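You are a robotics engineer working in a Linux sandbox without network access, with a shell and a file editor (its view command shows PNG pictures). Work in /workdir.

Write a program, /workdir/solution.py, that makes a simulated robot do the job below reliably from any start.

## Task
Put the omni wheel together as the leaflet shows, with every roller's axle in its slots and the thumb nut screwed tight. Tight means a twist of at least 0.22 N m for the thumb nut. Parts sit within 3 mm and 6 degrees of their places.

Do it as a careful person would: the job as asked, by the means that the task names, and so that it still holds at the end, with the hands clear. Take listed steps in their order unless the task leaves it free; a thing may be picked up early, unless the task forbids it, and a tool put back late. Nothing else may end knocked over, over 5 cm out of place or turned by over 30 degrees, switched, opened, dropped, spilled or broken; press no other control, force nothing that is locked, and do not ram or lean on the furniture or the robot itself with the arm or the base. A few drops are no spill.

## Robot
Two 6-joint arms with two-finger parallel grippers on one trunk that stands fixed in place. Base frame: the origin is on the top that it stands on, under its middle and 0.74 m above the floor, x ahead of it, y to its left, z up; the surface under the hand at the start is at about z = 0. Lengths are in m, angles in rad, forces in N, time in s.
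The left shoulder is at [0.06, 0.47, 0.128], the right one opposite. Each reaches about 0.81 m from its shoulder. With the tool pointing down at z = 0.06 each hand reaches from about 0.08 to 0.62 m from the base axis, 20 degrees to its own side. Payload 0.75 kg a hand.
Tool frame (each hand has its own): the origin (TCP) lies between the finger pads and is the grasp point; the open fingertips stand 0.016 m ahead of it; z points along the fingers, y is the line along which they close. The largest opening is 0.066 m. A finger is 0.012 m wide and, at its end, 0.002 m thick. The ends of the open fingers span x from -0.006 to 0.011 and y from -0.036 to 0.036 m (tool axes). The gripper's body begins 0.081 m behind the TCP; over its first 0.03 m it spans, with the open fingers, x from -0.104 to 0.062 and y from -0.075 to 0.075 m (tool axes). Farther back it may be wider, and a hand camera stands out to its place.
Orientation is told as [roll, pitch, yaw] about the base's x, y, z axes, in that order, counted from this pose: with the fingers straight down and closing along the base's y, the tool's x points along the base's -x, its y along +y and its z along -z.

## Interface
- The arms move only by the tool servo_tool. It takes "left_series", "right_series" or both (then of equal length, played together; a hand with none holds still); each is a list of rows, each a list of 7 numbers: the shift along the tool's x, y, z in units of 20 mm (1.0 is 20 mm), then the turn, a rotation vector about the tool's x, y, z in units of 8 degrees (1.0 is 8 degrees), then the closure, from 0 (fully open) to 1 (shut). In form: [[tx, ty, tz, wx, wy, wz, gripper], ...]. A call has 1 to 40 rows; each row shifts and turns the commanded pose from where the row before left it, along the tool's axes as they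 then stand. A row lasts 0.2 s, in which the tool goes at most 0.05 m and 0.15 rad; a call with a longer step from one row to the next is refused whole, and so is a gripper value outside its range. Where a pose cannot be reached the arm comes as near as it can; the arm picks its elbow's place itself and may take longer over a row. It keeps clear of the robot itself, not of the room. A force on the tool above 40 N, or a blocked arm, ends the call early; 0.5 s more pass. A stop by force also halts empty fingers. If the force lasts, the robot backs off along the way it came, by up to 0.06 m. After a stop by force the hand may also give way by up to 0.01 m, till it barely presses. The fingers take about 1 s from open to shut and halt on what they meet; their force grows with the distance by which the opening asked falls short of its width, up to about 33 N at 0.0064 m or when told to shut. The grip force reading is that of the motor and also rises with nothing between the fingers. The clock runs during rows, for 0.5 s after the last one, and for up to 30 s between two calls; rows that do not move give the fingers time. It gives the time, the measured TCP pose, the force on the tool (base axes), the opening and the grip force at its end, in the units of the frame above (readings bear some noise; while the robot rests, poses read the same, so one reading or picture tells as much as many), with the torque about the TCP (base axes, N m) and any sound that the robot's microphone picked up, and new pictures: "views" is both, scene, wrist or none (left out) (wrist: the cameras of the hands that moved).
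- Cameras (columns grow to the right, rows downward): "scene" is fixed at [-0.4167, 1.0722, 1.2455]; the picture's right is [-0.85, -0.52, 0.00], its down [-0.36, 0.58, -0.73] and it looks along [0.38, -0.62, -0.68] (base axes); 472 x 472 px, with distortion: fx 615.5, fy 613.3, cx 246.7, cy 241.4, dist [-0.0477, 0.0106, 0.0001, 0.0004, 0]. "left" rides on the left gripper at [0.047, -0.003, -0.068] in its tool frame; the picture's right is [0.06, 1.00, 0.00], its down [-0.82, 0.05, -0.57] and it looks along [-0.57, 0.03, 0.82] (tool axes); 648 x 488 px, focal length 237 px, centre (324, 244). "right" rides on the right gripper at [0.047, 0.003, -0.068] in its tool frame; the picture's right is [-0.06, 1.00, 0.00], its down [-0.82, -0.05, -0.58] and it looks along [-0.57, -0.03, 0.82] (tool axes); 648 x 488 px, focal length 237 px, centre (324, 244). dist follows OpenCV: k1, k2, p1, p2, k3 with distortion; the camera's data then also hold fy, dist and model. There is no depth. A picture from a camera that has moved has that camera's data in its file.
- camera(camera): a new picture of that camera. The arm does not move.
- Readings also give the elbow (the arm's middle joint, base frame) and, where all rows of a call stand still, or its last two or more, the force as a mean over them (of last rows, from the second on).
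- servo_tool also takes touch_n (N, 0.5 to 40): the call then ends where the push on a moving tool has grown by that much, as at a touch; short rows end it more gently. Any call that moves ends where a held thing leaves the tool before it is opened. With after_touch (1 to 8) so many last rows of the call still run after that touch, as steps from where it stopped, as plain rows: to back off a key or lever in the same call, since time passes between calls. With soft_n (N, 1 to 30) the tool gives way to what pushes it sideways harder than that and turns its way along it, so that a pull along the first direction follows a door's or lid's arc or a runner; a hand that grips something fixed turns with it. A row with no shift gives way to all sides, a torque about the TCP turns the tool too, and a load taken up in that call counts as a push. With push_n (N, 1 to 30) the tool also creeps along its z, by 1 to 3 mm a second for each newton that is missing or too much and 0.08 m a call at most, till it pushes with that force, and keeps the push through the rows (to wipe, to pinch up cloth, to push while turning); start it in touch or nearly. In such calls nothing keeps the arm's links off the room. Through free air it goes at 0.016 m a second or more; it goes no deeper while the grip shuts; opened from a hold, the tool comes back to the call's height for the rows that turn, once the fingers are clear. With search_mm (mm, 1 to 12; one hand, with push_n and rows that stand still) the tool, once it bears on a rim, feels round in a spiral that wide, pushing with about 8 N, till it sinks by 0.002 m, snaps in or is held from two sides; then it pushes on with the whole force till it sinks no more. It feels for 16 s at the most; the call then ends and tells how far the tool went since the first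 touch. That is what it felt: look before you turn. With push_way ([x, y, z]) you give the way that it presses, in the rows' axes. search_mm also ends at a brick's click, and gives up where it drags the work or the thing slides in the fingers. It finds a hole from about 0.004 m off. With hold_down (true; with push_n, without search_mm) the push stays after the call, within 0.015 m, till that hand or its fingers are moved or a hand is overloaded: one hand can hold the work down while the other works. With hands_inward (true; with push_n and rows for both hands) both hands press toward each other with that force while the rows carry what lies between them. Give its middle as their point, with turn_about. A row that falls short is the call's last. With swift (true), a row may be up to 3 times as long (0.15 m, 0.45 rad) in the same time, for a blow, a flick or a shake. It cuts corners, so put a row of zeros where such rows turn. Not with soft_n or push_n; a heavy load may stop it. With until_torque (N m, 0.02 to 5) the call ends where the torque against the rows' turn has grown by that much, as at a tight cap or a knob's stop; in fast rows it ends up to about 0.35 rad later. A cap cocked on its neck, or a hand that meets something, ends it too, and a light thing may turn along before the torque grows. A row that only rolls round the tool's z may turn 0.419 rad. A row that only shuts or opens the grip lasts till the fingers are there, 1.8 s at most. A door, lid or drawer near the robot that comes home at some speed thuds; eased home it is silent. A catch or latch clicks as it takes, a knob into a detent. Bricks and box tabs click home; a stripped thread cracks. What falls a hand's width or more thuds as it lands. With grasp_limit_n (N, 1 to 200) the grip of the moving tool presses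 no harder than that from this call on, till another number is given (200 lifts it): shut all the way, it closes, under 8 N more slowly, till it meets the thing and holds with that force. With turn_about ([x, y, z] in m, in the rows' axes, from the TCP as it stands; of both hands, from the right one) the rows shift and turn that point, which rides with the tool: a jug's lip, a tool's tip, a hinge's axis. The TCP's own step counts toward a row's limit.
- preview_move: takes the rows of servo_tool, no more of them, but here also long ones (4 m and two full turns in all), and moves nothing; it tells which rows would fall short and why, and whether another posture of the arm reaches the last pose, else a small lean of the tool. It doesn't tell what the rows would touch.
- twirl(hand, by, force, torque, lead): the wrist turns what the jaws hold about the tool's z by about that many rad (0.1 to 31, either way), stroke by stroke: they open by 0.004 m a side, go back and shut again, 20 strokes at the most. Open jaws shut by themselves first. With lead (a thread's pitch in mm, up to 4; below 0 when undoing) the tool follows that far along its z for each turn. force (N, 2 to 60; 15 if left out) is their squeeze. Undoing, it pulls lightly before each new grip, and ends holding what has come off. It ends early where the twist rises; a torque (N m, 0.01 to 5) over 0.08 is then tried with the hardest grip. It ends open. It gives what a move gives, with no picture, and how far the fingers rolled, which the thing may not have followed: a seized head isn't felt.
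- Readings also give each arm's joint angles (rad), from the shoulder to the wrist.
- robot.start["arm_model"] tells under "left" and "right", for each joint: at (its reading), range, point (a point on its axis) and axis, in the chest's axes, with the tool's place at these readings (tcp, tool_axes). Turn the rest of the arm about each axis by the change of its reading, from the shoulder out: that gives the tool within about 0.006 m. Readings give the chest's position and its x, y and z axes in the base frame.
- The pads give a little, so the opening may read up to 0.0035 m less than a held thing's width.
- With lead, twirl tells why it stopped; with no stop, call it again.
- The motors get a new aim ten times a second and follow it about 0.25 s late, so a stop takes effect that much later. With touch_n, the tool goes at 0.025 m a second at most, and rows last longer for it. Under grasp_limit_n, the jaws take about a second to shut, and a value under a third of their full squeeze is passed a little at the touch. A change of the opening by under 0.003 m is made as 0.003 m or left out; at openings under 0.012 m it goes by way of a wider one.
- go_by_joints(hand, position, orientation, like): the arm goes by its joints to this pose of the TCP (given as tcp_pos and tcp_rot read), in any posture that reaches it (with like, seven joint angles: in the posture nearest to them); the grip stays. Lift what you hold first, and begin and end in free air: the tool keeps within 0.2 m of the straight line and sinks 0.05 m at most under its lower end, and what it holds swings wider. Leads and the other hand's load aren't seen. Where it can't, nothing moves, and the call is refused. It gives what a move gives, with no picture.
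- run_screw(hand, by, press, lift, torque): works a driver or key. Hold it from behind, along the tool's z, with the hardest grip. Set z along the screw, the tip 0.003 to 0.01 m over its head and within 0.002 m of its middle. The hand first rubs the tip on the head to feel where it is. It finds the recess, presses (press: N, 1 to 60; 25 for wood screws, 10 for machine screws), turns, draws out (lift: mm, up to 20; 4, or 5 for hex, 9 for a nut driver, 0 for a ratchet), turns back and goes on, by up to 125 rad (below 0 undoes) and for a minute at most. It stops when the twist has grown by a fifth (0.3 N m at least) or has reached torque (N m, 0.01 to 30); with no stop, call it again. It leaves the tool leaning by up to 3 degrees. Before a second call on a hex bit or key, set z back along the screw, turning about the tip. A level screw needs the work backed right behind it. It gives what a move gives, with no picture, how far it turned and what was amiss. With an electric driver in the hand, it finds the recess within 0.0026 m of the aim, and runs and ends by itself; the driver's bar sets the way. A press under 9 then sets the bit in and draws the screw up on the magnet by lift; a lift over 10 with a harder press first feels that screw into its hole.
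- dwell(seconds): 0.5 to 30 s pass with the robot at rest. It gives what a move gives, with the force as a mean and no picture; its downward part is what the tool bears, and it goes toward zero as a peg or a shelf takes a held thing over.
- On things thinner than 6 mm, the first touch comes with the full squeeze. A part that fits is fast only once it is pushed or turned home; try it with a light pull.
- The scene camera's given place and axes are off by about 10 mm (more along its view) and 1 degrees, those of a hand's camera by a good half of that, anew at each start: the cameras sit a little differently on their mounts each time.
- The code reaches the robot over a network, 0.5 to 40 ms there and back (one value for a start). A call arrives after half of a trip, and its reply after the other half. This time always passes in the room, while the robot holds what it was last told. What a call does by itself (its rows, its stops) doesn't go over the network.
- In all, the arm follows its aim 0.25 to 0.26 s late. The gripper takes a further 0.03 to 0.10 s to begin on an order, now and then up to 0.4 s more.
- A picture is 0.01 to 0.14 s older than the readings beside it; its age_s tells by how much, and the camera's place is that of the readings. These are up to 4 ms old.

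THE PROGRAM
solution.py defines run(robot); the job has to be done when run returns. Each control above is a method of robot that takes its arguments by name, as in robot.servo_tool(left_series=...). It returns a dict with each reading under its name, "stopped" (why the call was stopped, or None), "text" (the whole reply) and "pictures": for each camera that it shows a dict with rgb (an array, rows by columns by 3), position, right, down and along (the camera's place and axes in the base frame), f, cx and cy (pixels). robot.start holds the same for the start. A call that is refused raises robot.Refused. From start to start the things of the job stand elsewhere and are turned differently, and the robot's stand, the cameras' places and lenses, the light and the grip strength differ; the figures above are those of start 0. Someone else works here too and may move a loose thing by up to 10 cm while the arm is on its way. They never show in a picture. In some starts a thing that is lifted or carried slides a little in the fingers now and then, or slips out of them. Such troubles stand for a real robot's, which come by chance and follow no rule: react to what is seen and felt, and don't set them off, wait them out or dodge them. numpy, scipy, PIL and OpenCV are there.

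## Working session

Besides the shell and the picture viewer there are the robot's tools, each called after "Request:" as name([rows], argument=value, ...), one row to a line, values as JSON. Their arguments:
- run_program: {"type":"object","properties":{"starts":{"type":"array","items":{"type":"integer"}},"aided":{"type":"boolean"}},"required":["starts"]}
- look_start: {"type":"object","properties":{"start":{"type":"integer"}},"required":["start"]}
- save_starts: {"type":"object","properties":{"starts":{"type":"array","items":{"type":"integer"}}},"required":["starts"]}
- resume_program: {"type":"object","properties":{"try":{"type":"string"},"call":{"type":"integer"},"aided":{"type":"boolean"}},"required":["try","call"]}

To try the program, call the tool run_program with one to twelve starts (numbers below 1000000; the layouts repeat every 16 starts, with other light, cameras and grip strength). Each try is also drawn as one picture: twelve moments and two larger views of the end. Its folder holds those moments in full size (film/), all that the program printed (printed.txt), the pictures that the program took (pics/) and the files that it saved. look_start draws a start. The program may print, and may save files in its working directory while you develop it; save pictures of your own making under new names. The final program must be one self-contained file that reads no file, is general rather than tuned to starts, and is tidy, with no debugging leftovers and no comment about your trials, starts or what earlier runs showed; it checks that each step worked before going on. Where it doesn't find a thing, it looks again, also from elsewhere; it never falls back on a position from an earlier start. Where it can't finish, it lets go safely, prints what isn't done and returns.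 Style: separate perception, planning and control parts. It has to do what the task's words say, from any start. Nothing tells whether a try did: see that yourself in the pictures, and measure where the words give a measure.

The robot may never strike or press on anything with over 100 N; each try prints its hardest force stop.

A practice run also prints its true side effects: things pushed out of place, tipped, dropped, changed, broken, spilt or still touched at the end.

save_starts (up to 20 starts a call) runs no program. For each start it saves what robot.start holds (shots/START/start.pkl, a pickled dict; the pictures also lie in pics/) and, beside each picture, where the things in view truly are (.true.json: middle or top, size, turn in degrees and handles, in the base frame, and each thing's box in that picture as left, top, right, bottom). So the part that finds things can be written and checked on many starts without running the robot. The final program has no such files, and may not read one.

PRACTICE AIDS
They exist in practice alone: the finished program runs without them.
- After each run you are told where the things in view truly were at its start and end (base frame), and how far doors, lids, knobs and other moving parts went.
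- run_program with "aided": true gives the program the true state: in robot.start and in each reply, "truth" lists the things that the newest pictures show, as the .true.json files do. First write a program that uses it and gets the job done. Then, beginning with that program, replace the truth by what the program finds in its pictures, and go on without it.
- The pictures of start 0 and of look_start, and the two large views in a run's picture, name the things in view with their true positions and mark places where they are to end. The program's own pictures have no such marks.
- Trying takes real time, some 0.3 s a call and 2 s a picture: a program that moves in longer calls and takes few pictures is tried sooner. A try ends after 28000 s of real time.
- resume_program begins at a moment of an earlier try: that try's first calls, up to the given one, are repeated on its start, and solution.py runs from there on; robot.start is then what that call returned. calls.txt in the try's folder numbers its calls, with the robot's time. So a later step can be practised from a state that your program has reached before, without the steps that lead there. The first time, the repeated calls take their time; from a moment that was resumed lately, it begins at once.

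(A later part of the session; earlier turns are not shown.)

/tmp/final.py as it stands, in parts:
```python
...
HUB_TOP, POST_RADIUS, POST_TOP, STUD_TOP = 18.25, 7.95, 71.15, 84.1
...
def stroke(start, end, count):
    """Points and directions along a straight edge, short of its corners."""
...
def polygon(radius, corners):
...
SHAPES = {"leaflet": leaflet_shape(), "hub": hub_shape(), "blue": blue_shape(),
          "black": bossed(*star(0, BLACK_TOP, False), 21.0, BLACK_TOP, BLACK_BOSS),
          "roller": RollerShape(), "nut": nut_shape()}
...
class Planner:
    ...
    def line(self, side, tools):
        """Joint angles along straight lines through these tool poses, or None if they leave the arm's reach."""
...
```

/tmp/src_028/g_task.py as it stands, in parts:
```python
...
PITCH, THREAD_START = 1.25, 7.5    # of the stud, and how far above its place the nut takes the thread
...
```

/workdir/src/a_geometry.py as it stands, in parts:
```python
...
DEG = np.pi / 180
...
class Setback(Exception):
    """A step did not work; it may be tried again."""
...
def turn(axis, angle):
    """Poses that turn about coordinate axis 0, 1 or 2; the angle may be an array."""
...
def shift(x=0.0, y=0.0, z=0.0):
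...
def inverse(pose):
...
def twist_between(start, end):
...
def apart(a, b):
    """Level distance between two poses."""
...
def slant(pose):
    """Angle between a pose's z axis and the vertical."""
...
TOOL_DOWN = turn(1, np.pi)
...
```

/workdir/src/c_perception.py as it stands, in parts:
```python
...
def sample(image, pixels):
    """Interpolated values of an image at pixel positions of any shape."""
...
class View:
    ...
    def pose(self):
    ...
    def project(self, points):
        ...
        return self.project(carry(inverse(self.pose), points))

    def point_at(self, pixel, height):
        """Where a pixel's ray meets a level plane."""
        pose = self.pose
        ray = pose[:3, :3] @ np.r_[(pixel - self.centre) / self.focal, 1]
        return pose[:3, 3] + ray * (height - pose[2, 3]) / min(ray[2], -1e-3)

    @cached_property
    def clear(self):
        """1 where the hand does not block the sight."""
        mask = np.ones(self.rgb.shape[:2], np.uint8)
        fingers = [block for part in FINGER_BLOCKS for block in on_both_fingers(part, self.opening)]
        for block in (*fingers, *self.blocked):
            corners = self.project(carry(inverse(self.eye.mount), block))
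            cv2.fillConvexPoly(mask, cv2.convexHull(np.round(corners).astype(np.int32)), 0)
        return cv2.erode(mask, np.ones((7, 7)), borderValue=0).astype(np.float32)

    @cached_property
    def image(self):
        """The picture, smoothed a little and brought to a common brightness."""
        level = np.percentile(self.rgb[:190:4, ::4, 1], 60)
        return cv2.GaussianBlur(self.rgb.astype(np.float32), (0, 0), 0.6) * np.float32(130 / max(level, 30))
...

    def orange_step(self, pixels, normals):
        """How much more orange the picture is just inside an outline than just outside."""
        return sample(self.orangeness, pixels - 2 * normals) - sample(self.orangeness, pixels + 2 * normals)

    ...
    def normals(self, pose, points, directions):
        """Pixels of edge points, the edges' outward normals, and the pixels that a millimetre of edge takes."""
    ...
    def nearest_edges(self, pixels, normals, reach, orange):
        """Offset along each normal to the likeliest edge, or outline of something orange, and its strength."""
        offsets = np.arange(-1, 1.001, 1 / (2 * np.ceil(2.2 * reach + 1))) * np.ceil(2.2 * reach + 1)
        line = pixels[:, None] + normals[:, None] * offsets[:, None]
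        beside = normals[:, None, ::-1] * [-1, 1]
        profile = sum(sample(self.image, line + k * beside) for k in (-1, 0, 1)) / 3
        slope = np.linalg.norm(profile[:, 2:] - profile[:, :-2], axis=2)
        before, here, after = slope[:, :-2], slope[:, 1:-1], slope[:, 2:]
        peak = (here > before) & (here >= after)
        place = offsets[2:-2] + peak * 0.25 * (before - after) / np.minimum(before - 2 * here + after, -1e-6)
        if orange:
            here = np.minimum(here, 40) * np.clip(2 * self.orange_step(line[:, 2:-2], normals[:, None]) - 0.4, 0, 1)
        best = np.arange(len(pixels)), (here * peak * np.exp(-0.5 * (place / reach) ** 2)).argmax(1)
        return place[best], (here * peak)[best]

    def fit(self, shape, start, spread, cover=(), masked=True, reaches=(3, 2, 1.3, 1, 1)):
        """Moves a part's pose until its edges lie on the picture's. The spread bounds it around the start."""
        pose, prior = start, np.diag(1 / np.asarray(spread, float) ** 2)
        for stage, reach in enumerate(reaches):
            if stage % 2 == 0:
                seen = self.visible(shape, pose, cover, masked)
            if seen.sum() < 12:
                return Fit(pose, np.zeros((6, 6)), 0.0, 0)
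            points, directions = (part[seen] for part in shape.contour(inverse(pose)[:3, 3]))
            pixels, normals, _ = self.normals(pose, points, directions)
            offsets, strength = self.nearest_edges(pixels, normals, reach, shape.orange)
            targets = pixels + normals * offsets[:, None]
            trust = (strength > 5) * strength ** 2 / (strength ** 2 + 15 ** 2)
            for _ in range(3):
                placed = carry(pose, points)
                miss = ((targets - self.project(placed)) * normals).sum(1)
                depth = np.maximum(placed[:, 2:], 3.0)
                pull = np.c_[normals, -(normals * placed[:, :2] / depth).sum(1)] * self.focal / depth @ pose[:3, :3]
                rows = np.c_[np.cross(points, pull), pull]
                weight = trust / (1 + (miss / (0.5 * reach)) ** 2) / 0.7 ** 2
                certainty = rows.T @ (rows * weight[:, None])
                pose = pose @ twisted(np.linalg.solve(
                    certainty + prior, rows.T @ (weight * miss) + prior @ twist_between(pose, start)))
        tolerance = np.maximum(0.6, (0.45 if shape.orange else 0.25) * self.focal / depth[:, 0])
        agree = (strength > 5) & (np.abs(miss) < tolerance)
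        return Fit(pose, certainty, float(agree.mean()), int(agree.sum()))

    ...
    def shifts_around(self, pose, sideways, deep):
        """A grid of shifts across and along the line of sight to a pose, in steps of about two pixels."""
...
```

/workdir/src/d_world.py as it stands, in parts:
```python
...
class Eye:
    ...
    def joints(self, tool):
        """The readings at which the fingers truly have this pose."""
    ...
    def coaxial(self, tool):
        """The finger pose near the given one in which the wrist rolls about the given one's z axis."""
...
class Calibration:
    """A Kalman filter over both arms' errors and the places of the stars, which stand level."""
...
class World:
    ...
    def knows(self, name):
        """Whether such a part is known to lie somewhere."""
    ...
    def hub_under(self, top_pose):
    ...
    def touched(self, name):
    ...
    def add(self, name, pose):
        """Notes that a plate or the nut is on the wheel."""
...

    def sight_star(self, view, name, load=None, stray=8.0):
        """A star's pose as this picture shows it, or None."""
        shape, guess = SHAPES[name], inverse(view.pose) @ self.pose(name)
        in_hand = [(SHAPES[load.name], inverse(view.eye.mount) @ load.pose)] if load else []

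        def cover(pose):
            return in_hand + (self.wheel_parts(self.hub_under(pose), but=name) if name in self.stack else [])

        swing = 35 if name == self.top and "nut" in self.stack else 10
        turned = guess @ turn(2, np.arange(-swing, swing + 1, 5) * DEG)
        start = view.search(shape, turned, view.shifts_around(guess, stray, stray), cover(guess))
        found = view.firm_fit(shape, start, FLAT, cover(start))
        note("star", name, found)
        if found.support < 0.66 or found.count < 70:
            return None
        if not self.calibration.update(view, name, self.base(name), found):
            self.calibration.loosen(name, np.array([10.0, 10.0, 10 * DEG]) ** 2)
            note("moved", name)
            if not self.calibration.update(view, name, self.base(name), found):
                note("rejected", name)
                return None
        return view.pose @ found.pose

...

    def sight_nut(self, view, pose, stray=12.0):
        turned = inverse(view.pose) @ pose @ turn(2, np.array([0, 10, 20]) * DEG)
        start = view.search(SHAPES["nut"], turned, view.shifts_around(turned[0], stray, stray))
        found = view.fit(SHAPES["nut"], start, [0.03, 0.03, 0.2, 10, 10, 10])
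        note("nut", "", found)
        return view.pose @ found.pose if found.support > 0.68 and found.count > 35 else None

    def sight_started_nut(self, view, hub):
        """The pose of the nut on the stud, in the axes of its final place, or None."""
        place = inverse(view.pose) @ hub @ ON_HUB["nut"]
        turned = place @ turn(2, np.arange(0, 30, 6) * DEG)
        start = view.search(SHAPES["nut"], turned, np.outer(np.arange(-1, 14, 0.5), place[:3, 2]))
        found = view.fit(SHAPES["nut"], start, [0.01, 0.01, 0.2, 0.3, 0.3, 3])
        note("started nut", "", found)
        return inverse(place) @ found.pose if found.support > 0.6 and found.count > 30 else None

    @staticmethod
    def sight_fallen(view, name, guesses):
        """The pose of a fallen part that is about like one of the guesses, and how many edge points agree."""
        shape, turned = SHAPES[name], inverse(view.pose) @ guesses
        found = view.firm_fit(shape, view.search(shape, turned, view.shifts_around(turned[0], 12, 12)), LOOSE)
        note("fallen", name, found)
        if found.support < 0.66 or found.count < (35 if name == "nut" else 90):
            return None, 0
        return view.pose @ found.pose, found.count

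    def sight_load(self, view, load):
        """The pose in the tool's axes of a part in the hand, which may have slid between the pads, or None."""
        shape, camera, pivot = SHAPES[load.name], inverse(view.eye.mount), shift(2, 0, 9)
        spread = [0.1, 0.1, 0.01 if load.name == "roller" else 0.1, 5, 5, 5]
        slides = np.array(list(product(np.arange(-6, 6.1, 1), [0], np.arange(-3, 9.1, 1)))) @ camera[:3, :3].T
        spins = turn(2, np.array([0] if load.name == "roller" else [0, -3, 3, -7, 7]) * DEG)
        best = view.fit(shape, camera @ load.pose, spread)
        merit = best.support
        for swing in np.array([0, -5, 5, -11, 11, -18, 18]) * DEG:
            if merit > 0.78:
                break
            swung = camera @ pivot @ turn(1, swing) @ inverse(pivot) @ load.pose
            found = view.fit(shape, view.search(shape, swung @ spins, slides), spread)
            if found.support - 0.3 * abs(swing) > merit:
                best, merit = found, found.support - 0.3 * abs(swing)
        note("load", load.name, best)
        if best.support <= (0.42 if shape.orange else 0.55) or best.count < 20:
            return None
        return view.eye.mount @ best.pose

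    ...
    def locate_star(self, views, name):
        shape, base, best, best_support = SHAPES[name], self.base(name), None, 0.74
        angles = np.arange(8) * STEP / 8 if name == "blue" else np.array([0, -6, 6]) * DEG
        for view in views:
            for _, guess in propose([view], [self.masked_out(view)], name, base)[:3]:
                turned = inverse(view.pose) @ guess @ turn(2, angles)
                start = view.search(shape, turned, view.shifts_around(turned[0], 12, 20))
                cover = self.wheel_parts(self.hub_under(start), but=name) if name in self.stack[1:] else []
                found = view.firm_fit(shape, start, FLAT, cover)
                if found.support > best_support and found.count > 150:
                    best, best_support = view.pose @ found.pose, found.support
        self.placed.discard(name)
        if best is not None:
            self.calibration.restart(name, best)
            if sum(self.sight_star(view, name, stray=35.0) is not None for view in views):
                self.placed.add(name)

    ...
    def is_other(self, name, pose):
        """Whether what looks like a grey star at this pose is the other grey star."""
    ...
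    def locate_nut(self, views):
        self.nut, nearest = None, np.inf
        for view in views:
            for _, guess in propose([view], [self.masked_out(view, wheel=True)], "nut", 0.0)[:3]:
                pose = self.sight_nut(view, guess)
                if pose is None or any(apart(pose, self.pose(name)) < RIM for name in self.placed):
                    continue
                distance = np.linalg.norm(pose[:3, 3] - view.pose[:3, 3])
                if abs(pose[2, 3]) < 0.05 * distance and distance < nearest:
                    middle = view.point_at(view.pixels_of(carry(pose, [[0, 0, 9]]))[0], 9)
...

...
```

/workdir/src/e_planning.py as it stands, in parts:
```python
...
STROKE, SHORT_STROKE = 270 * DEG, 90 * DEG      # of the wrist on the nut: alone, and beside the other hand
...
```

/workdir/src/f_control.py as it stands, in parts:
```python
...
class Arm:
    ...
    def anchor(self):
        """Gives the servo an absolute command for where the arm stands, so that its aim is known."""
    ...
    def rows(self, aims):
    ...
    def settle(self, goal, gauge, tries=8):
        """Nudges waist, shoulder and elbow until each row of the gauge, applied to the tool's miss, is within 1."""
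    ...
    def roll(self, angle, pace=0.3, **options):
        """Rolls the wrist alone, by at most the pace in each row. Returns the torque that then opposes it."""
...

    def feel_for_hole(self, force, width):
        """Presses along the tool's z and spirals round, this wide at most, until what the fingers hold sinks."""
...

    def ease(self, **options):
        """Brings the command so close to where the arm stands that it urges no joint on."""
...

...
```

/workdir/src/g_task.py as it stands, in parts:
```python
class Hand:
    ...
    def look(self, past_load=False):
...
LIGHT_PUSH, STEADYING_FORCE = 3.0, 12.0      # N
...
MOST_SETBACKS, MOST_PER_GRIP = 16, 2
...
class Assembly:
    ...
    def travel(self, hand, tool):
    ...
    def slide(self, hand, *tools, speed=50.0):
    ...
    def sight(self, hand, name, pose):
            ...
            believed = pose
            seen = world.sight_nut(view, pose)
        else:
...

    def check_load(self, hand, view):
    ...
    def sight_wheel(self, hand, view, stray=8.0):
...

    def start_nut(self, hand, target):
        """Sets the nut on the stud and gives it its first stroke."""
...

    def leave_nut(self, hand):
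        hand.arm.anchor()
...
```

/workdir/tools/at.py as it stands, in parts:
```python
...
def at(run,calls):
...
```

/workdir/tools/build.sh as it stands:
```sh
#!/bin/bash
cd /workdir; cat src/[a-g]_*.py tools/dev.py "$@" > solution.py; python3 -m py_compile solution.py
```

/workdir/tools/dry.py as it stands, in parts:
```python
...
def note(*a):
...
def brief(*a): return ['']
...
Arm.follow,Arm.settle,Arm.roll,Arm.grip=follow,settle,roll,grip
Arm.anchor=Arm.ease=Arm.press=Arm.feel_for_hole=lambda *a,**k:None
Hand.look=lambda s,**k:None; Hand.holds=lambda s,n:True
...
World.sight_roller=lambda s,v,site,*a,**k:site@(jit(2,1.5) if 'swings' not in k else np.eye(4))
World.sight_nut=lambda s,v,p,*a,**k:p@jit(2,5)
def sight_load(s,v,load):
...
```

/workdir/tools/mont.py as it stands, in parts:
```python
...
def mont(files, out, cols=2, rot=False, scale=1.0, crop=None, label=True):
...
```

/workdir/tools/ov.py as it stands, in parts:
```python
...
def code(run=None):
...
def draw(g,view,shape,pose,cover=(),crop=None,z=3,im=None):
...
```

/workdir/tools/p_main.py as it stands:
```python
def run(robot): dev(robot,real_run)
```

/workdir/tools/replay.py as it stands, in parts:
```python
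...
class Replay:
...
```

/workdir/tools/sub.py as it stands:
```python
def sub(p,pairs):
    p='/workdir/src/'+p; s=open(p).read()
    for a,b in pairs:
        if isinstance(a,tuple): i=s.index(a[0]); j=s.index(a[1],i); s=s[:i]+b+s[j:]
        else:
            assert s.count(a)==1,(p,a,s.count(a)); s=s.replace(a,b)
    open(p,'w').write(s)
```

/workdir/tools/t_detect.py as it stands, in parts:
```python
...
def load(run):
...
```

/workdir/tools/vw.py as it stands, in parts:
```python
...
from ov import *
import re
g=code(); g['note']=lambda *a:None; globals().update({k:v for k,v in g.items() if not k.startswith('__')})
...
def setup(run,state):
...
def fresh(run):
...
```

```bash
cd /workdir/tools; cat > e_tmp.py <<'EOF'
from sub import sub
sub('f_control.py',[(('    def feel_for_hole','    def ease('),'')])
sub('g_task.py',[
(('''    def start_nut(self, hand, target):''','''    def leave_nut('''),
'''    def sight_nut_over_stud(self, hand):
        """The hub's pose as seen past the nut in the hand, which has to sit true for turning."""
        view = hand.look()
        self.check_load(hand, view)
        held = hand.eye.coaxial(np.eye(4)) @ hand.load.pose
        note("nut in hand", hand.load.pose[:3, 3], slant(hand.held) / DEG)
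        if slant(TOOL_DOWN @ held) > 6 * DEG or np.linalg.norm(held[:2, 3]) > 2.5:
            hand.load.setbacks = MOST_PER_GRIP
            raise Setback("the nut sits askew in the fingers")
        return self.world.hub_under(self.sight_wheel(hand, view))

    def start_nut(self, hand, target):
        """Sets the nut on the stud, aiming a little aside if it stays on the tip, and gives it its first stroke."""
        world, tip = self.world, STUD_TOP - POST_TOP
        manner = inverse(world.wheel) @ target
        manner = manner @ turn(2, hand.eye.joints(target @ inverse(hand.load.pose))[5] + STROKE / 2)

        def tool(up, aside=(0, 0)):
            return shift(*aside, up) @ wheel @ manner @ inverse(hand.load.pose)

        def below(up):
            return hand.held[2, 3] < (wheel @ manner)[2, 3] + up and apart(hand.held, wheel) < 6

        wheel = world.wheel
        self.travel(hand, tool(tip + 8))
        for aside in [(0, 0), *polygon(0.8, 3)]:
            wheel = self.sight_nut_over_stud(hand)
            world.touched(world.top)
            self.slide(hand, tool(tip + 2, aside), speed=10.0)
            hand.settle(tool(tip + 2, aside), wheel, (0.5, 0.5, 1))
            note("over", (inverse(wheel @ manner) @ hand.held)[:3, 3])
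            for _ in range(3):
                if not below(tip - 1.3):
                    hand.settle(tool(tip - 2.5, aside), wheel, (0.4, 0.4, 0.8), tries=1)
                    note("down", (inverse(wheel @ manner) @ hand.held)[:3, 3])
            if below(tip - 1.3):
                hand.arm.roll(STROKE, 0.2, push_n=LIGHT_PUSH)
                note("stroke", (inverse(wheel @ manner) @ hand.held)[:3, 3], *brief(hand.arm.reply, hand.side))
                hand.arm.anchor()
                break
            self.slide(hand, tool(tip + 8), speed=15.0)
        if not below(THREAD_START + 3):
            raise Setback("the nut does not take the thread")
        self.leave_nut(hand)
        hand.load = None
        world.add("nut", target)

'''),
('''seen = world.sight_nut(view, pose)''','''seen = world.sight_nut(view, pose, least=0.55)'''),
])
sub('d_world.py',[
('''    def sight_nut(self, view, pose, stray=12.0):
''','''    @staticmethod
    def sight_nut(view, pose, least):
        """The pose of the nut near the given one, if at least this share of its edges shows, or None."""
'''),
('''view.shifts_around(turned[0], stray, stray))
        found = view.fit(SHAPES["nut"]''','''view.shifts_around(turned[0], 12, 12))
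        found = view.fit(SHAPES["nut"]'''),
('found.support > 0.68 and found.count > 35','found.support > least and found.count > 35'),
('pose = self.sight_nut(view, guess)','pose = self.sight_nut(view, guess, least=0.68)'),
('found.support > 0.6 and found.count > 30','found.support > 0.52 and found.count > 30'),
])
sub('c_perception.py',[
('''    @cached_property
    def tint(self):''','''    @cached_property
    def glare(self):
        """1 near overexposed spots, whose edges seem to lie farther out than they do."""
        return cv2.dilate((self.rgb.min(2) > 215).astype(np.float32), np.ones((7, 7)))

    @cached_property
    def tint(self):'''),
('''np.abs(miss) < tolerance)''','''np.abs(miss) < tolerance + 0.8 * sample(self.glare, pixels))'''),
])
EOF
python3 e_tmp.py; sed -i 's/Arm.press=Arm.feel_for_hole=/Arm.press=/; s/^World.sight_nut=lambda s,v,p,\*a,\*\*k/World.sight_nut=lambda s,v,p,*a,**k/' dry.py
cat > t_refit.py <<'EOF'
# replays a run and repeats each accepted-or-not fit with the current source
from at import *
new=code(); new['note']=lambda *a:None
def refit(run,calls):
    g,job,fits=at(run,calls); out=[]
    for c in sorted(fits):
        for f in fits[c]:
            v=f['view']; V=new['View'](dict(rgb=v.rgb,f=v.focal,cx=v.centre[0]+.5,cy=v.centre[1]+.5),v.joints,v.opening,v.eye,v.blocked)
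            if not f['name']: continue
            r=V.fit(f['shape'],f['fit'].pose,[1e-4]*3+[.01]*3,f['cover'],reaches=(1,))
            out.append((c,f['name'][0],round(f['fit'].support,2),round(r.support,2),r.count))
    return out
if __name__=='__main__':
    for o in refit(sys.argv[1],range(1,int(sys.argv[2]))):
        if abs(o[2]-o[3])>.04 or .55<o[2]<.74: print(o,end=' ')
EOF
python3 t_refit.py 031_start105 360 2>&1 | tail -1
```

```text
(20, 'hub', 0.4, 0.45, 92) (20, 'hub', 0.42, 0.47, 99) (20, 'hub', 0.56, 0.56, 251) (20, 'hub', 0.56, 0.56, 249) (20, 'hub', 0.89, 0.93, 431) (20, 'hub', 0.89, 0.94, 422) (20, 'hub', 0.8, 0.93, 296) (20, 'hub', 0.89, 0.93, 431) (20, 'hub', 0.89, 0.94, 422) (20, 'hub', 0.8, 0.93, 295) (20, 'black', 0.6, 0.69, 119) (20, 'black', 0.59, 0.67, 116) (20, 'black', 0.59, 0.59, 230) (20, 'black', 0.59, 0.58, 229) (20, 'black', 0.67, 0.67, 260) (20, 'black', 0.67, 0.67, 258) (20, 'black', 0.61, 0.71, 290) (20, 'black', 0.61, 0.71, 289) (20, 'black', 0.23, 0.31, 125) (20, 'black', 0.63, 0.78, 311) (20, 'black', 0.64, 0.77, 308) (20, 'black', 0.66, 0.81, 218) (20, 'black', 0.66, 0.83, 222) (20, 'black', 0.6, 0.69, 118) (20, 'black', 0.57, 0.65, 111) (20, 'black', 0.66, 0.67, 260) (20, 'black', 0.67, 0.67, 258) (20, 'roller', 0.62, 0.62, 55) (20, 'roller', 0.6, 0.59, 52) (20, 'roller', 0.86, 0.92, 81) (20, 'roller', 0.69, 0.69, 59) (20, 'roller', 0.66, 0.65, 56) (20, 'nut', 0.72, 0.71, 76) (20, 'nut', 0.68, 0.67, 74) (20, 'nut', 0.38, 0.29, 31) (20, 'nut', 0.38, 0.3, 32) (20, 'nut', 0.15, 0.05, 4) (34, 'roller', 0.84, 0.88, 44) (89, 'roller', 0.95, 0.99, 82) (127, 'hub', 0.67, 0.88, 184) (127, 'hub', 0.68, 0.88, 183) (129, 'hub', 0.62, 0.68, 118) (129, 'hub', 0.65, 0.71, 126) (148, 'hub', 0.68, 0.7, 254) (148, 'hub', 0.69, 0.69, 252) (148, 'hub',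 0.83, 0.88, 395) (148, 'hub', 0.8, 0.89, 325) (148, 'hub', 0.91, 0.96, 333) (148, 'hub', 0.85, 0.93, 269) (148, 'black', 0.71, 0.72, 176) (148, 'black', 0.72, 0.72, 176) (148, 'black', 0.58, 0.67, 274) (148, 'black', 0.58, 0.67, 275) (148, 'black', 0.61, 0.73, 290) (148, 'black', 0.61, 0.73, 291) (148, 'black', 0.64, 0.74, 230) (148, 'black', 0.64, 0.75, 232) (148, 'black', 0.72, 0.73, 177) (148, 'black', 0.73, 0.72, 176) (148, 'roller', 0.59, 0.58, 51) (148, 'roller', 0.72, 0.72, 62) (148, 'roller', 0.71, 0.72, 62) (148, 'roller', 0.65, 0.64, 55) (148, 'nut', 0.67, 0.7, 76) (150, 'hub', 0.61, 0.72, 187) (150, 'hub', 0.61, 0.72, 187) (168, 'hub', 0.69, 0.71, 252) (168, 'hub', 0.68, 0.7, 249) (168, 'hub', 0.56, 0.55, 154) (168, 'hub', 0.82, 0.88, 392) (168, 'hub', 0.8, 0.88, 322) (168, 'hub', 0.9, 0.95, 332) (168, 'hub', 0.87, 0.93, 265) (168, 'black', 0.72, 0.73, 178) (168, 'black', 0.73, 0.73, 178) (168, 'black', 0.58, 0.67, 276) (168, 'black', 0.58, 0.67, 275) (168, 'black', 0.61, 0.74, 292) (168, 'black', 0.61, 0.74, 292) (168, 'black', 0.64, 0.74, 231) (168, 'black', 0.63, 0.75, 232) (168, 'black', 0.73, 0.73, 179) (168, 'roller', 0.57, 0.57, 50) (168, 'roller', 0.7, 0.69, 59) (168, 'roller', 0.6, 0.69, 59) (168, 'nut', 0.69, 0.69, 75) (168, 'nut', 0.36, 0.44, 17) (168, 'nut', 0.31, 0.25, 14) (168, 'nut', 0.25, 0.21, 18) (170, 'roller', 0.72, 0.75, 38) (170, 'roller', 0.73, 0.73, 37) (170, 'roller', 0.75, 0.71, 36) (170, 'roller', 0.71, 0.71, 36) (170, 'roller', 0.68, 0.66, 33) (170, 'roller', 0.77, 0.73, 38) (170, 'roller', 0.71, 0.8, 39) (185, 'roller', 0.71, 0.73, 37) (185, 'roller', 0.73, 0.73, 37) (185, 'roller', 0.69, 0.69, 35) (185, 'roller', 0.67, 0.67, 34) (232, 'roller', 0.68, 0.7, 44) (305, 'blue', 0.7, 0.73, 118) (305, 'blue', 0.72, 0.73, 119) (322, 'blue',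 0.68, 0.69, 174) (322, 'blue', 0.69, 0.69, 174) (329, 'blue', 0.71, 0.71, 206) (329, 'blue', 0.69, 0.7, 204) (345, 'black', 0.67, 0.67, 244) (345, 'black', 0.66, 0.67, 242) (353, 'black', 0.72, 0.72, 205) (353, 'black', 0.72, 0.72, 205) (353, 'black', 0.72, 0.72, 206) (353, 'black', 0.72, 0.72, 206) (353, 'black', 0.65, 0.71, 203) 
```

```bash
cd /workdir/tools; (python3 t_show.py "[('031_start105',[322,345]),('031_start111',[329,371])]" 2>&1 | grep 031_)
```

```text
031_start105 322 [(['blue'], 0.68, 172), (['blue'], 0.69, 174), (['roller'], 0.92, 77)] [155.   86.8  44.1] 87.7
031_start105 345 [(['black'], 0.67, 243), (['black'], 0.66, 240)] [ 181.  -239.7    1.2] 0.4
031_start111 329 [(['roller'], 0.45, 23), (['roller'], 0.45, 23), (['roller'], 0.38, 20), (['roller'], 0.42, 21), (['roller'], 0.46, 24), (['roller'], 0.45, 22), (['roller'], 0.42, 22), (['roller'], 0.42, 19), (['blue'], 0.75, 174), (['blue'], 0.76, 176)] [338.6 -29.1  18.5] 0.2
031_start111 371 [(['black'], 0.68, 195), (['black'], 0.68, 195), (['black'], 0.67, 190), (['black'], 0.67, 193), (['black'], 0.44, 130), (['black'], 0.37, 110), (['black'], 0.26, 77), (['black'], 0.2, 61)] [341.1 -28.8  44.7] 8.2
```

View /workdir/view/a.png

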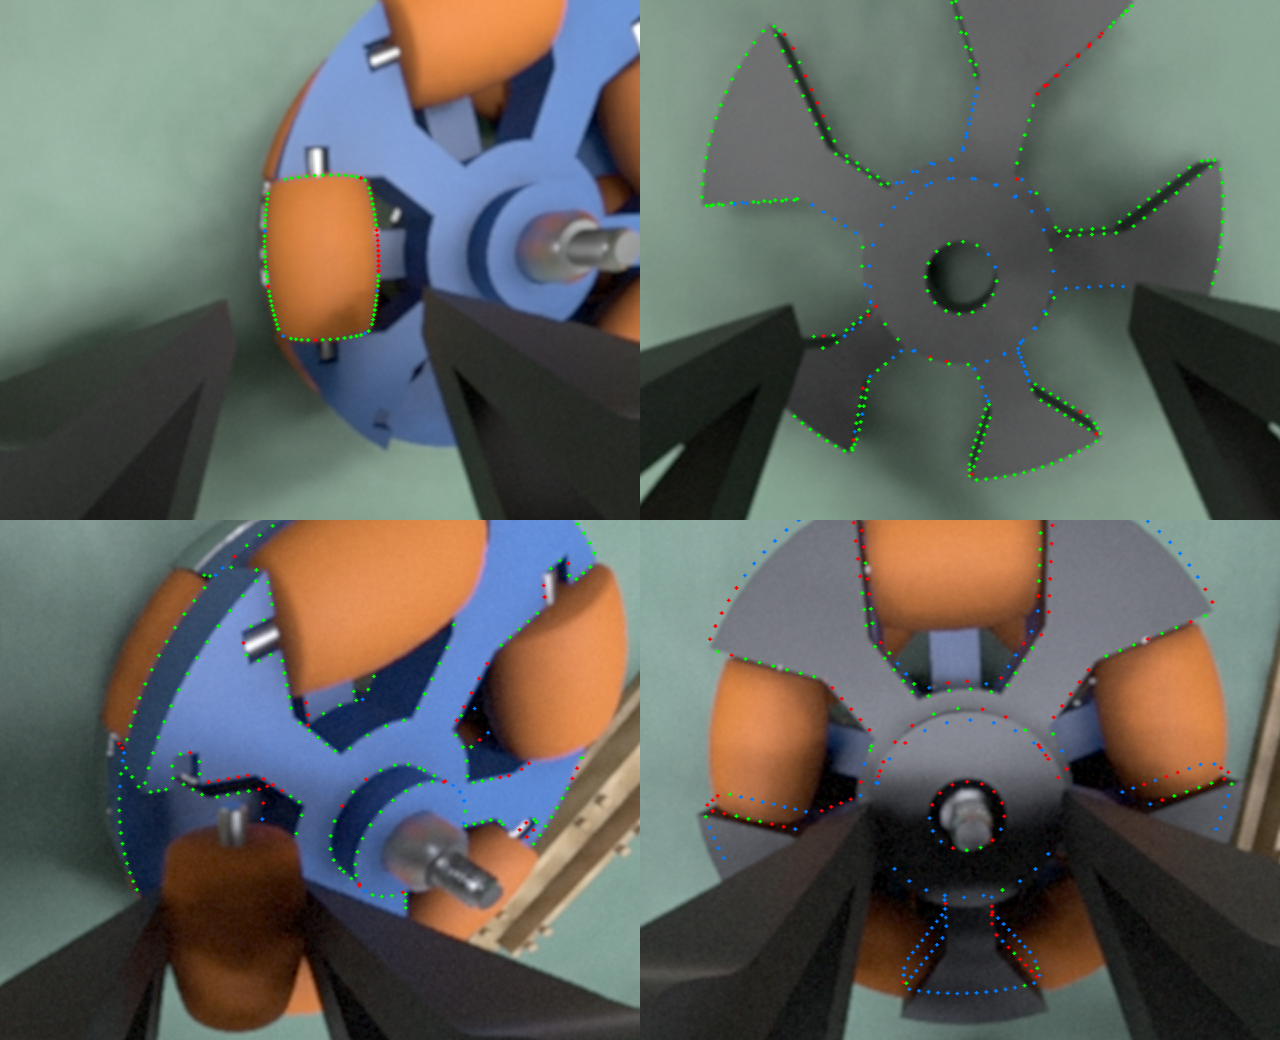

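```bash
cd /workdir/tools; cat > e_tmp.py <<'EOF'
from sub import sub
sub('d_world.py',[
('''load=None, stray=8.0):
        """A star's pose as this picture shows it, or None."""''','''load=None, stray=8.0, least=0.58):
        """A star's pose as this picture shows it, if at least this share of its edges shows, or None."""'''),
('''        if found.support < 0.66 or found.count < 70:''','''        if found.support < least or found.count < 70:'''),
('''self.sight_star(view, name, stray=35.0) is''','''self.sight_star(view, name, stray=35.0, least=0.66) is'''),
('''                if found.support > best_support and found.count > 150:
                    best, best_support = view.pose @ found.pose, found.support
''','''                pose = view.pose @ found.pose
                if found.support > best_support and found.count > 150 and not self.is_other(name, pose):
                    best, best_support = pose, found.support
'''),
])
EOF
python3 e_tmp.py; cat > /tmp/t1.py <<'EOF'
import sys; sys.path.insert(0,'/workdir/tools')
from at import *
ims=[]
for run,c in (('031_start111',329),('031_start101',253)):
    g,job,fits=at(run,[c]); f=fits[c][0]; v=f['view']
    im=draw(g,v,f['shape'],f['fit'].pose,f['cover'],z=4); p=v.project(f['fit'].pose[:3,3])*4; x,y=int(p[0]-300),int(p[1]-300)
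    import cv2
    o=cv2.resize((np.dstack([v.orangeness,v.orangeness,v.clear*.4])*255).astype(np.uint8),None,fx=4,fy=4)
    ims+=[im[y:y+600,x:x+600],o[y:y+600,x:x+600]]
mont(ims,'/workdir/view/a.png',2)
EOF
python3 /tmp/t1.py >/dev/null
```

```text
(no output)
```

View /workdir/view/a.png

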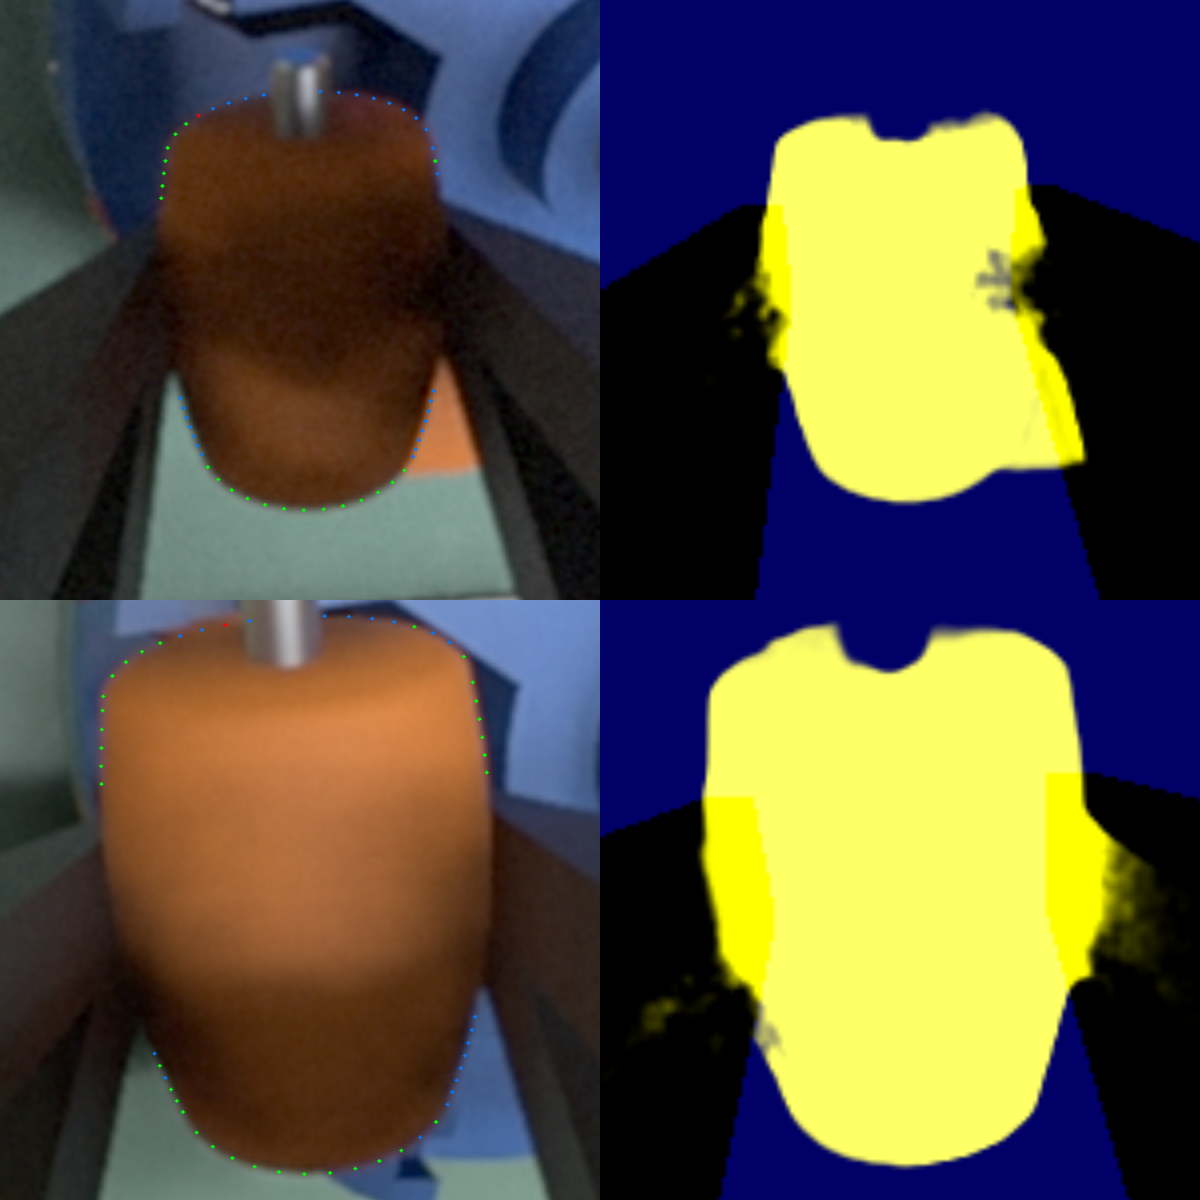

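```bash
cd /workdir/tools; cat > /tmp/t2.py <<'EOF'
import sys; sys.path.insert(0,'/workdir/tools')
from at import *
import collections
run=sys.argv[1]; g=code('/workdir/runs/'+run); 
R=Replay('/workdir/runs/'+run); g['snap']=lambda job:None; g['Recorder'].save=lambda s:None
fit=g['View'].fit; V=g['View']; old=V.orange_step; S=g['sample']; rows=collections.defaultdict(list); np=g['np']
def f(s,shape,start,spread,cover=(),*a,**k):
    r=fit(s,shape,start,spread,cover,*a,**k)
    if shape.orange and R.i>20:
        o=[r.support]
        for d in (3,4):
            V.orange_step=lambda s,p,n:np.maximum(S(s.orangeness,p-d*n),S(s.orangeness,p-2*n))-S(s.orangeness,p+2*n)
            q=fit(s,shape,start,spread,cover,*a,**k); o+=[q.support,np.linalg.norm(q.pose[:3,3]-r.pose[:3,3])]
        V.orange_step=old; rows['hand' if spread[3]==5 else 'table'].append(o)
    return r
V.fit=f
send=g['Arm'].send
def s2(s,*a,**k):
    if R.i>=340: raise Stop
    return send(s,*a,**k)
g['Arm'].send=s2; g['Assembly'].withdraw=lambda s:None
try: g['run'](R)
except Stop: pass
np.set_printoptions(precision=2)
for k,v in rows.items(): v=np.array(v); print(run,k,len(v),'min',v.min(0),'mean',v.mean(0),'max',v.max(0))
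EOF
(python3 /tmp/t2.py 031_start111 | grep 031_) & (python3 /tmp/t2.py 031_start101 | grep 031_); wait
```

```text
031_start101 table 20 min [0.79 0.8  0.01 0.8  0.01] mean [0.93 0.94 0.08 0.93 0.1 ] max [1.   1.   0.93 1.   0.78]
031_start101 hand 38 min [0.43 0.51 0.01 0.55 0.01] mean [0.68 0.87 0.25 0.88 0.28] max [0.92 0.98 2.81 0.98 2.82]
031_start111 table 21 min [0.8  0.81 0.   0.8  0.  ] mean [0.94 0.94 0.05 0.94 0.05] max [1.   1.   0.27 1.   0.27]
031_start111 hand 53 min [0.38 0.64 0.   0.63 0.  ] mean [0.67 0.8  0.38 0.84 0.41] max [0.92 0.96 4.58 0.98 4.66]
```

```bash
cd /workdir/tools; cat > e_tmp.py <<'EOF'
from sub import sub
sub('c_perception.py',[
(('''    def orange_step(self''','''    @cached_property
    def grain'''),'''    def orange_step(self, pixels, normals, depths=(2,)):
        """How much more orange the picture is inside an outline, at any of these depths, than just outside."""
        inside = np.max([sample(self.orangeness, pixels - depth * normals) for depth in depths], 0)
        return inside - sample(self.orangeness, pixels + 2 * normals)

'''),
('''            here = np.minimum(here, 40) * np.clip(2 * self.orange_step(line[:, 2:-2], normals[:, None]) - 0.4, 0, 1)
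''','''            step = self.orange_step(line[:, 2:-2], normals[:, None], depths=(2, 4))
            here = np.minimum(here, 40) * np.clip(2 * step - 0.4, 0, 1)
'''),
])
sub('d_world.py',[('(0.42 if shape.orange else 0.55)','(0.46 if shape.orange else 0.55)')])
EOF
python3 e_tmp.py; python3 final.py /tmp/final.py; python3 dry.py "3" 1; cat t_survey.py | head -40
```

```text
2254 lines
3 1 OK  elbow 0.89 fine 0.96 room 23  l0.9 l0.9 l1.2 r1.0 r0.9 lbl0.4 l0.4 l0.5 r0.6 r0.5 r0.6 rbl1.3 rnu1.3 brace2.1 30s
from t_detect import *
import t_detect
def note(*a): pass
t_detect.note=note
TN={'hub':'wheel hub','blue':'blue hub plate','black':'black hub plate','nut':'thumb nut'}
for run in sorted(glob.glob('/workdir/runs/009*')+glob.glob('/workdir/runs/010*')):
    eyes,V,truth=load(run); t=time.time()
    for s in SIDES:
        eyes[s].mount=find_mount(V[s]); eyes[s].table_tint=find_table_tint(V[s])
    A=V['left']+V['right']; w=World(list(eyes.values())); miss=w.survey(A); print(run[-8:],miss,'%.1f s'%(time.time()-t),end=' ')
    for n in TN:
        T=[t for t in truth if t['name']==TN[n]][0]
        if n in w.placed or (n=='nut' and w.nut is not None): p=w.pose(n); print(n,(p[:2,3]-1000*np.array(T['centre'][:2])).round(0),round(wrap(heading(p[:,0])-T['yaw']*DEG,STEP/2)/DEG,1),end=' ')
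    R=[t for t in truth if t['name']=='roller']; e=[]
    for r in w.rollers:
        T=min(R,key=lambda t:np.linalg.norm(1000*np.array(t['centre'][:2])-r[:2,3])); e.append((np.linalg.norm(1000*np.array(T['centre'][:2])-r[:2,3]),wrap(heading(r[:,0])-T['yaw']*DEG-np.pi/2,np.pi)/DEG))
    print('\n   rollers',np.round(e,0).T.tolist(),'leaflet',w.leaflet[:2,3].round(0),round(heading(w.leaflet[:,0])/DEG,1),[(round(t['centre'][0]*1000-96.5),t['centre'][1]*1000,t['yaw']+90) for t in truth if 'leaf' in t['name']])
```

```bash
cd /workdir/tools; cat > t_first.py <<'EOF'
# the first survey of recorded runs, with the current source, against what the run itself found
from vw import *
for run in sys.argv[1:]:
    run=run.split('/')[-1]; w,eyes,views=fresh(run); o,_,_=setup(run,20) if os.path.exists(f'/workdir/runs/{run}/state_20.pkl') else (None,0,0)
    s=[n+(' %.0f'%apart(w.pose(n),o.pose(n)) if o and o.knows(n) else ' ?') if w.knows(n) else 'MISSING '+n for n in('hub','blue','black','nut')]
    print(run,s,len(w.rollers),w.leaflet[:2,3].round(),flush=True)
EOF
sed -i 's/^import re/import re,os/' vw.py; (python3 t_first.py ../runs/031_* > /tmp/a.txt 2>&1 &  python3 t_first.py ../runs/028_* ../runs/029_start[0-2] > /tmp/b.txt 2>&1; wait); cat /tmp/a.txt /tmp/b.txt; ./build.sh tools/p_main.py
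```

```text
031_start100 ['hub ?', 'blue ?', 'black ?', 'nut ?'] 10 [497. -38.]
031_start101 ['hub 0', 'blue 0', 'black 0', 'nut 0'] 10 [510.  67.]
031_start102 ['hub ?', 'blue ?', 'black ?', 'nut ?'] 10 [389.  10.]
031_start103 ['hub 0', 'blue 0', 'black 0', 'nut 0'] 10 [459.  74.]
031_start104 ['hub 0', 'blue 0', 'black 0', 'nut 0'] 10 [509.  68.]
031_start105 ['hub 0', 'blue 0', 'black 0', 'nut 0'] 10 [511.  78.]
031_start106 ['hub 0', 'blue 0', 'black 0', 'nut 0'] 10 [ 525. -109.]
031_start107 ['hub ?', 'blue ?', 'black ?', 'nut ?'] 10 [511.  70.]
031_start108 ['hub 0', 'blue 0', 'black 0', 'nut 0'] 10 [514. -99.]
031_start109 ['hub ?', 'blue ?', 'black ?', 'nut ?'] 10 [511.  16.]
031_start110 ['hub ?', 'blue ?', 'black ?', 'nut ?'] 10 [500.  -3.]
031_start111 ['hub 0', 'blue 0', 'black 0', 'nut 0'] 10 [508.  32.]
028_start10 ['hub 21', 'blue 10', 'MISSING black', 'nut 22'] 11 [ 501. -121.]
028_start13 ['hub ?', 'blue ?', 'black ?', 'nut ?'] 10 [511.  11.]
028_start14 ['hub ?', 'blue ?', 'black ?', 'nut ?'] 10 [500.   6.]
028_start3 ['hub 0', 'blue 0', 'black 0', 'nut 0'] 10 [472. -34.]
028_start4 ['hub ?', 'blue ?', 'black ?', 'nut ?'] 10 [497. -38.]
028_start7 ['hub 0', 'blue 0', 'black 0', 'nut 0'] 10 [459.  71.]
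028_start8 ['hub 0', 'blue 0', 'black 0', 'nut 0'] 10 [512.  64.]
028_start9 ['hub 0', 'blue 0', 'black 0', 'nut 0'] 10 [510.  78.]
029_start0 ['hub 0', 'blue 0', 'black 0', 'nut 0'] 10 [515. -30.]
029_start1 ['hub 0', 'blue 0', 'black 0', 'nut 0'] 10 [510.  31.]
029_start2 ['hub 0', 'blue 0', 'black 0', 'nut 0'] 10 [489. 166.]
```

```bash
cd /workdir/tools; head -60 ../runs/028_start10/notes.txt | grep -v roller | cut -c1-100; cat > /tmp/t3.py <<'EOF'
import sys; sys.path.insert(0,'/workdir/tools')
from vw import *
import vw
vw.g['note']=lambda *a:print(a[0],a[1],round(a[2].support,2),a[2].count) if a[0]!='roller' else None
w,eyes,views=fresh('028_start10'); o,e2,_=setup('028_start10',20)
for s in eyes: print(s,twist_between(eyes[s].mount,e2[s].mount),eyes[s].errors[:6]/DEG,e2[s].errors[:6]/DEG)
print(w.calibration.places,o.calibration.places,w.placed)
V=views(1,20); mont([v.rgb for v in V],'/workdir/view/a.png',4,scale=.55)
EOF
python3 /tmp/t3.py
```

```text
20 40s star hub 0.93/413
20 40s star hub 0.97/111
20 40s star hub 0.95/190
20 40s star hub 0.00/0
20 40s star hub 0.65/226
20 40s star hub 0.36/53
20 40s star hub 0.92/418
20 40s star hub 0.94/419
20 40s star blue 0.83/394
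20 40s star blue 0.85/613
20 40s star blue 0.87/662
20 40s star blue 0.90/615
20 40s star blue 0.00/0
20 40s star blue 0.90/114
20 40s star blue 0.00/0
20 40s star blue 0.00/0
20 40s star black 0.00/0
20 40s star black 0.00/0
20 40s star black 0.00/0
20 40s star black 0.00/0
20 40s star black 0.97/154
20 40s star black 0.98/50
20 40s star black 0.91/372
20 40s star black 0.74/300
20 40s nut  0.80/52
20 40s nut  0.16/17
20 40s nut  0.18/6
20 40s nut  0.86/92
20 40s nut  0.28/30
20 40s nut  0.29/32
20 40s nut  0.26/21
20 40s nut  0.32/21
20 40s nut  0.14/8
20 40s nut  0.28/26
20 40s nut  0.27/24
20 40s nut  0.31/33
20 40s nut  0.84/92
20 40s nut  0.29/31
20 40s nut  0.21/23
20 40s nut  0.77/83
20 40s nut  0.32/21
20 40s nut  0.23/21
20 40s nut  0.28/30
20 40s nut  0.33/36
20 40s nut  0.24/26
20 40s nut  0.85/91
20 40s nut  0.37/27
20 40s nut  0.29/23
20 40s survey [] set()
star hub 0.93 413
star hub 0.97 111
star hub 0.95 190
star hub 0.0 0
star hub 0.77 272
star hub 0.45 68
star hub 0.93 420Traceback (most recent call last):
  File "/tmp/t3.py", line 5, in <module>
    w,eyes,views=fresh('028_start10'); o,e2,_=setup('028_start10',20)
                 ~~~~~^^^^^^^^^^^^^^^
  File "/workdir/tools/vw.py", line 35, in fresh
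    w=World(list(eyes.values())); w.survey(V); return w,eyes,views
                                  ~~~~~~~~^^^
  File "sol", line 1151, in survey
  File "sol", line 1073, in locate_star
  File "sol", line 1073, in <genexpr>
  File "sol", line 980, in sight_star
  File "/tmp/t3.py", line 4, in <lambda>
    vw.g['note']=lambda *a:print(a[0],a[1],round(a[2].support,2),a[2].count) if a[0]!='roller' else None
                                                 ~^^^
IndexError: tuple index out of range
```

View /workdir/view/a.png

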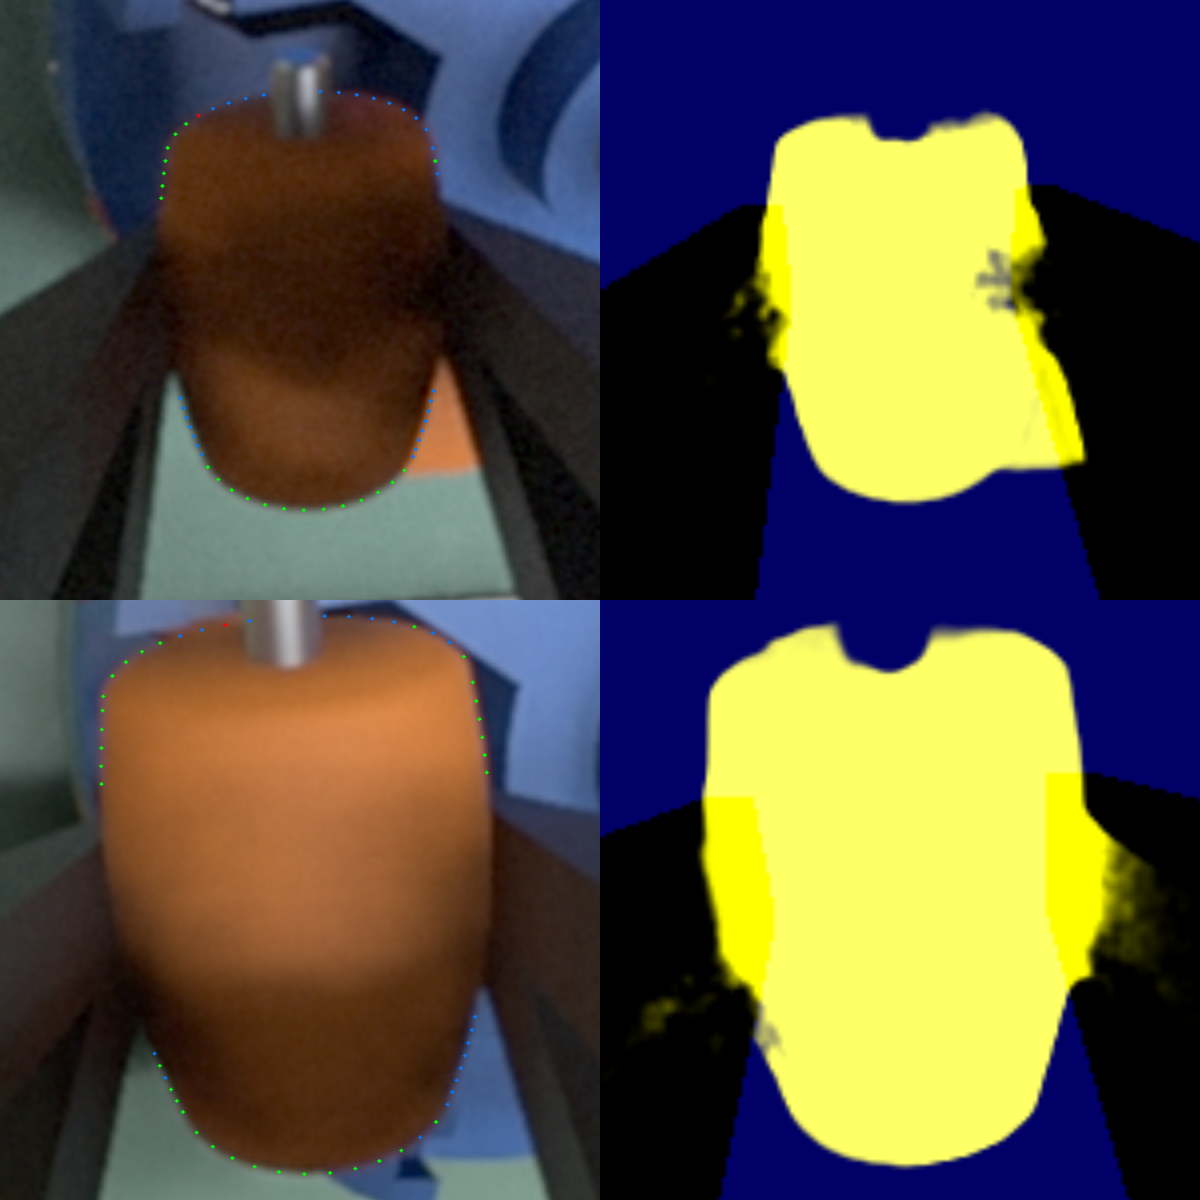

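```bash
cd /workdir/tools; cat > /tmp/t3.py <<'EOF'
import sys; sys.path.insert(0,'/workdir/tools')
from vw import *
import vw
ims=[]; upd=Calibration.update
def u(s,view,name,base,found):
    ok=upd(s,view,name,base,found); P=view.pose@found.pose
    print(name,view.side,view.call,round(found.support,2),found.count,ok,P[:3,3],round(slant(P)/DEG,1))
    if name=='hub':
        im=draw(vw.g,view,SHAPES[name],found.pose,z=4); p=view.project(found.pose[:3,3])*4; x=int(np.clip(p[0]-260,0,im.shape[1]-520)); y=int(np.clip(p[1]-260,0,im.shape[0]-520)); ims.append(im[y:y+520,x:x+520])
    return ok
Calibration.update=u
w,eyes,views=fresh('028_start10'); mont(ims[2:6],'/workdir/view/a.png',2)
EOF
python3 /tmp/t3.py
```

```text
hub left 5 0.93 413 True [375.  -93.9  -0. ] 0.0
hub left 7 0.97 111 True [372.6 -93.4   0.5] 0.2
hub left 9 0.95 190 True [371.2 -94.9   0.1] 0.0
hub right 14 0.77 272 True [ 349.1 -106.8   -0. ] 0.2
hub right 18 0.93 420 False [ 357.  -115.3   -7.8] 3.4
hub right 18 0.93 420 False [ 357.  -115.3   -7.8] 3.4
hub right 20 0.94 419 False [361.8 -94.7   0.7] 3.7
hub right 20 0.94 419 False [361.8 -94.7   0.7] 3.7
blue left 5 0.83 395 True [257.1 248.8  -0.6] 0.5
blue left 7 0.85 614 True [255.9 249.3   0.4] 0.5
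blue left 9 0.87 663 True [256.9 247.8   0.2] 0.4
blue left 11 0.9 615 True [258.3 247.3  -0.3] 0.2
blue right 16 0.92 116 False [261.5 244.1  -9.4] 4.2
blue right 16 0.92 116 False [261.5 244.1  -9.4] 4.2
black right 14 0.97 153 False [ 225.  -429.9   10.6] 5.1
black right 14 0.97 153 False [ 225.  -429.9   10.6] 5.1
black right 18 0.91 370 False [ 226.5 -433.7    9. ] 3.8
black right 18 0.91 370 False [ 226.5 -433.7    9. ] 3.8
black right 20 0.75 301 False [ 230.  -412.7    3.9] 4.7
black right 20 0.75 301 False [ 230.  -412.7    3.9] 4.7
```

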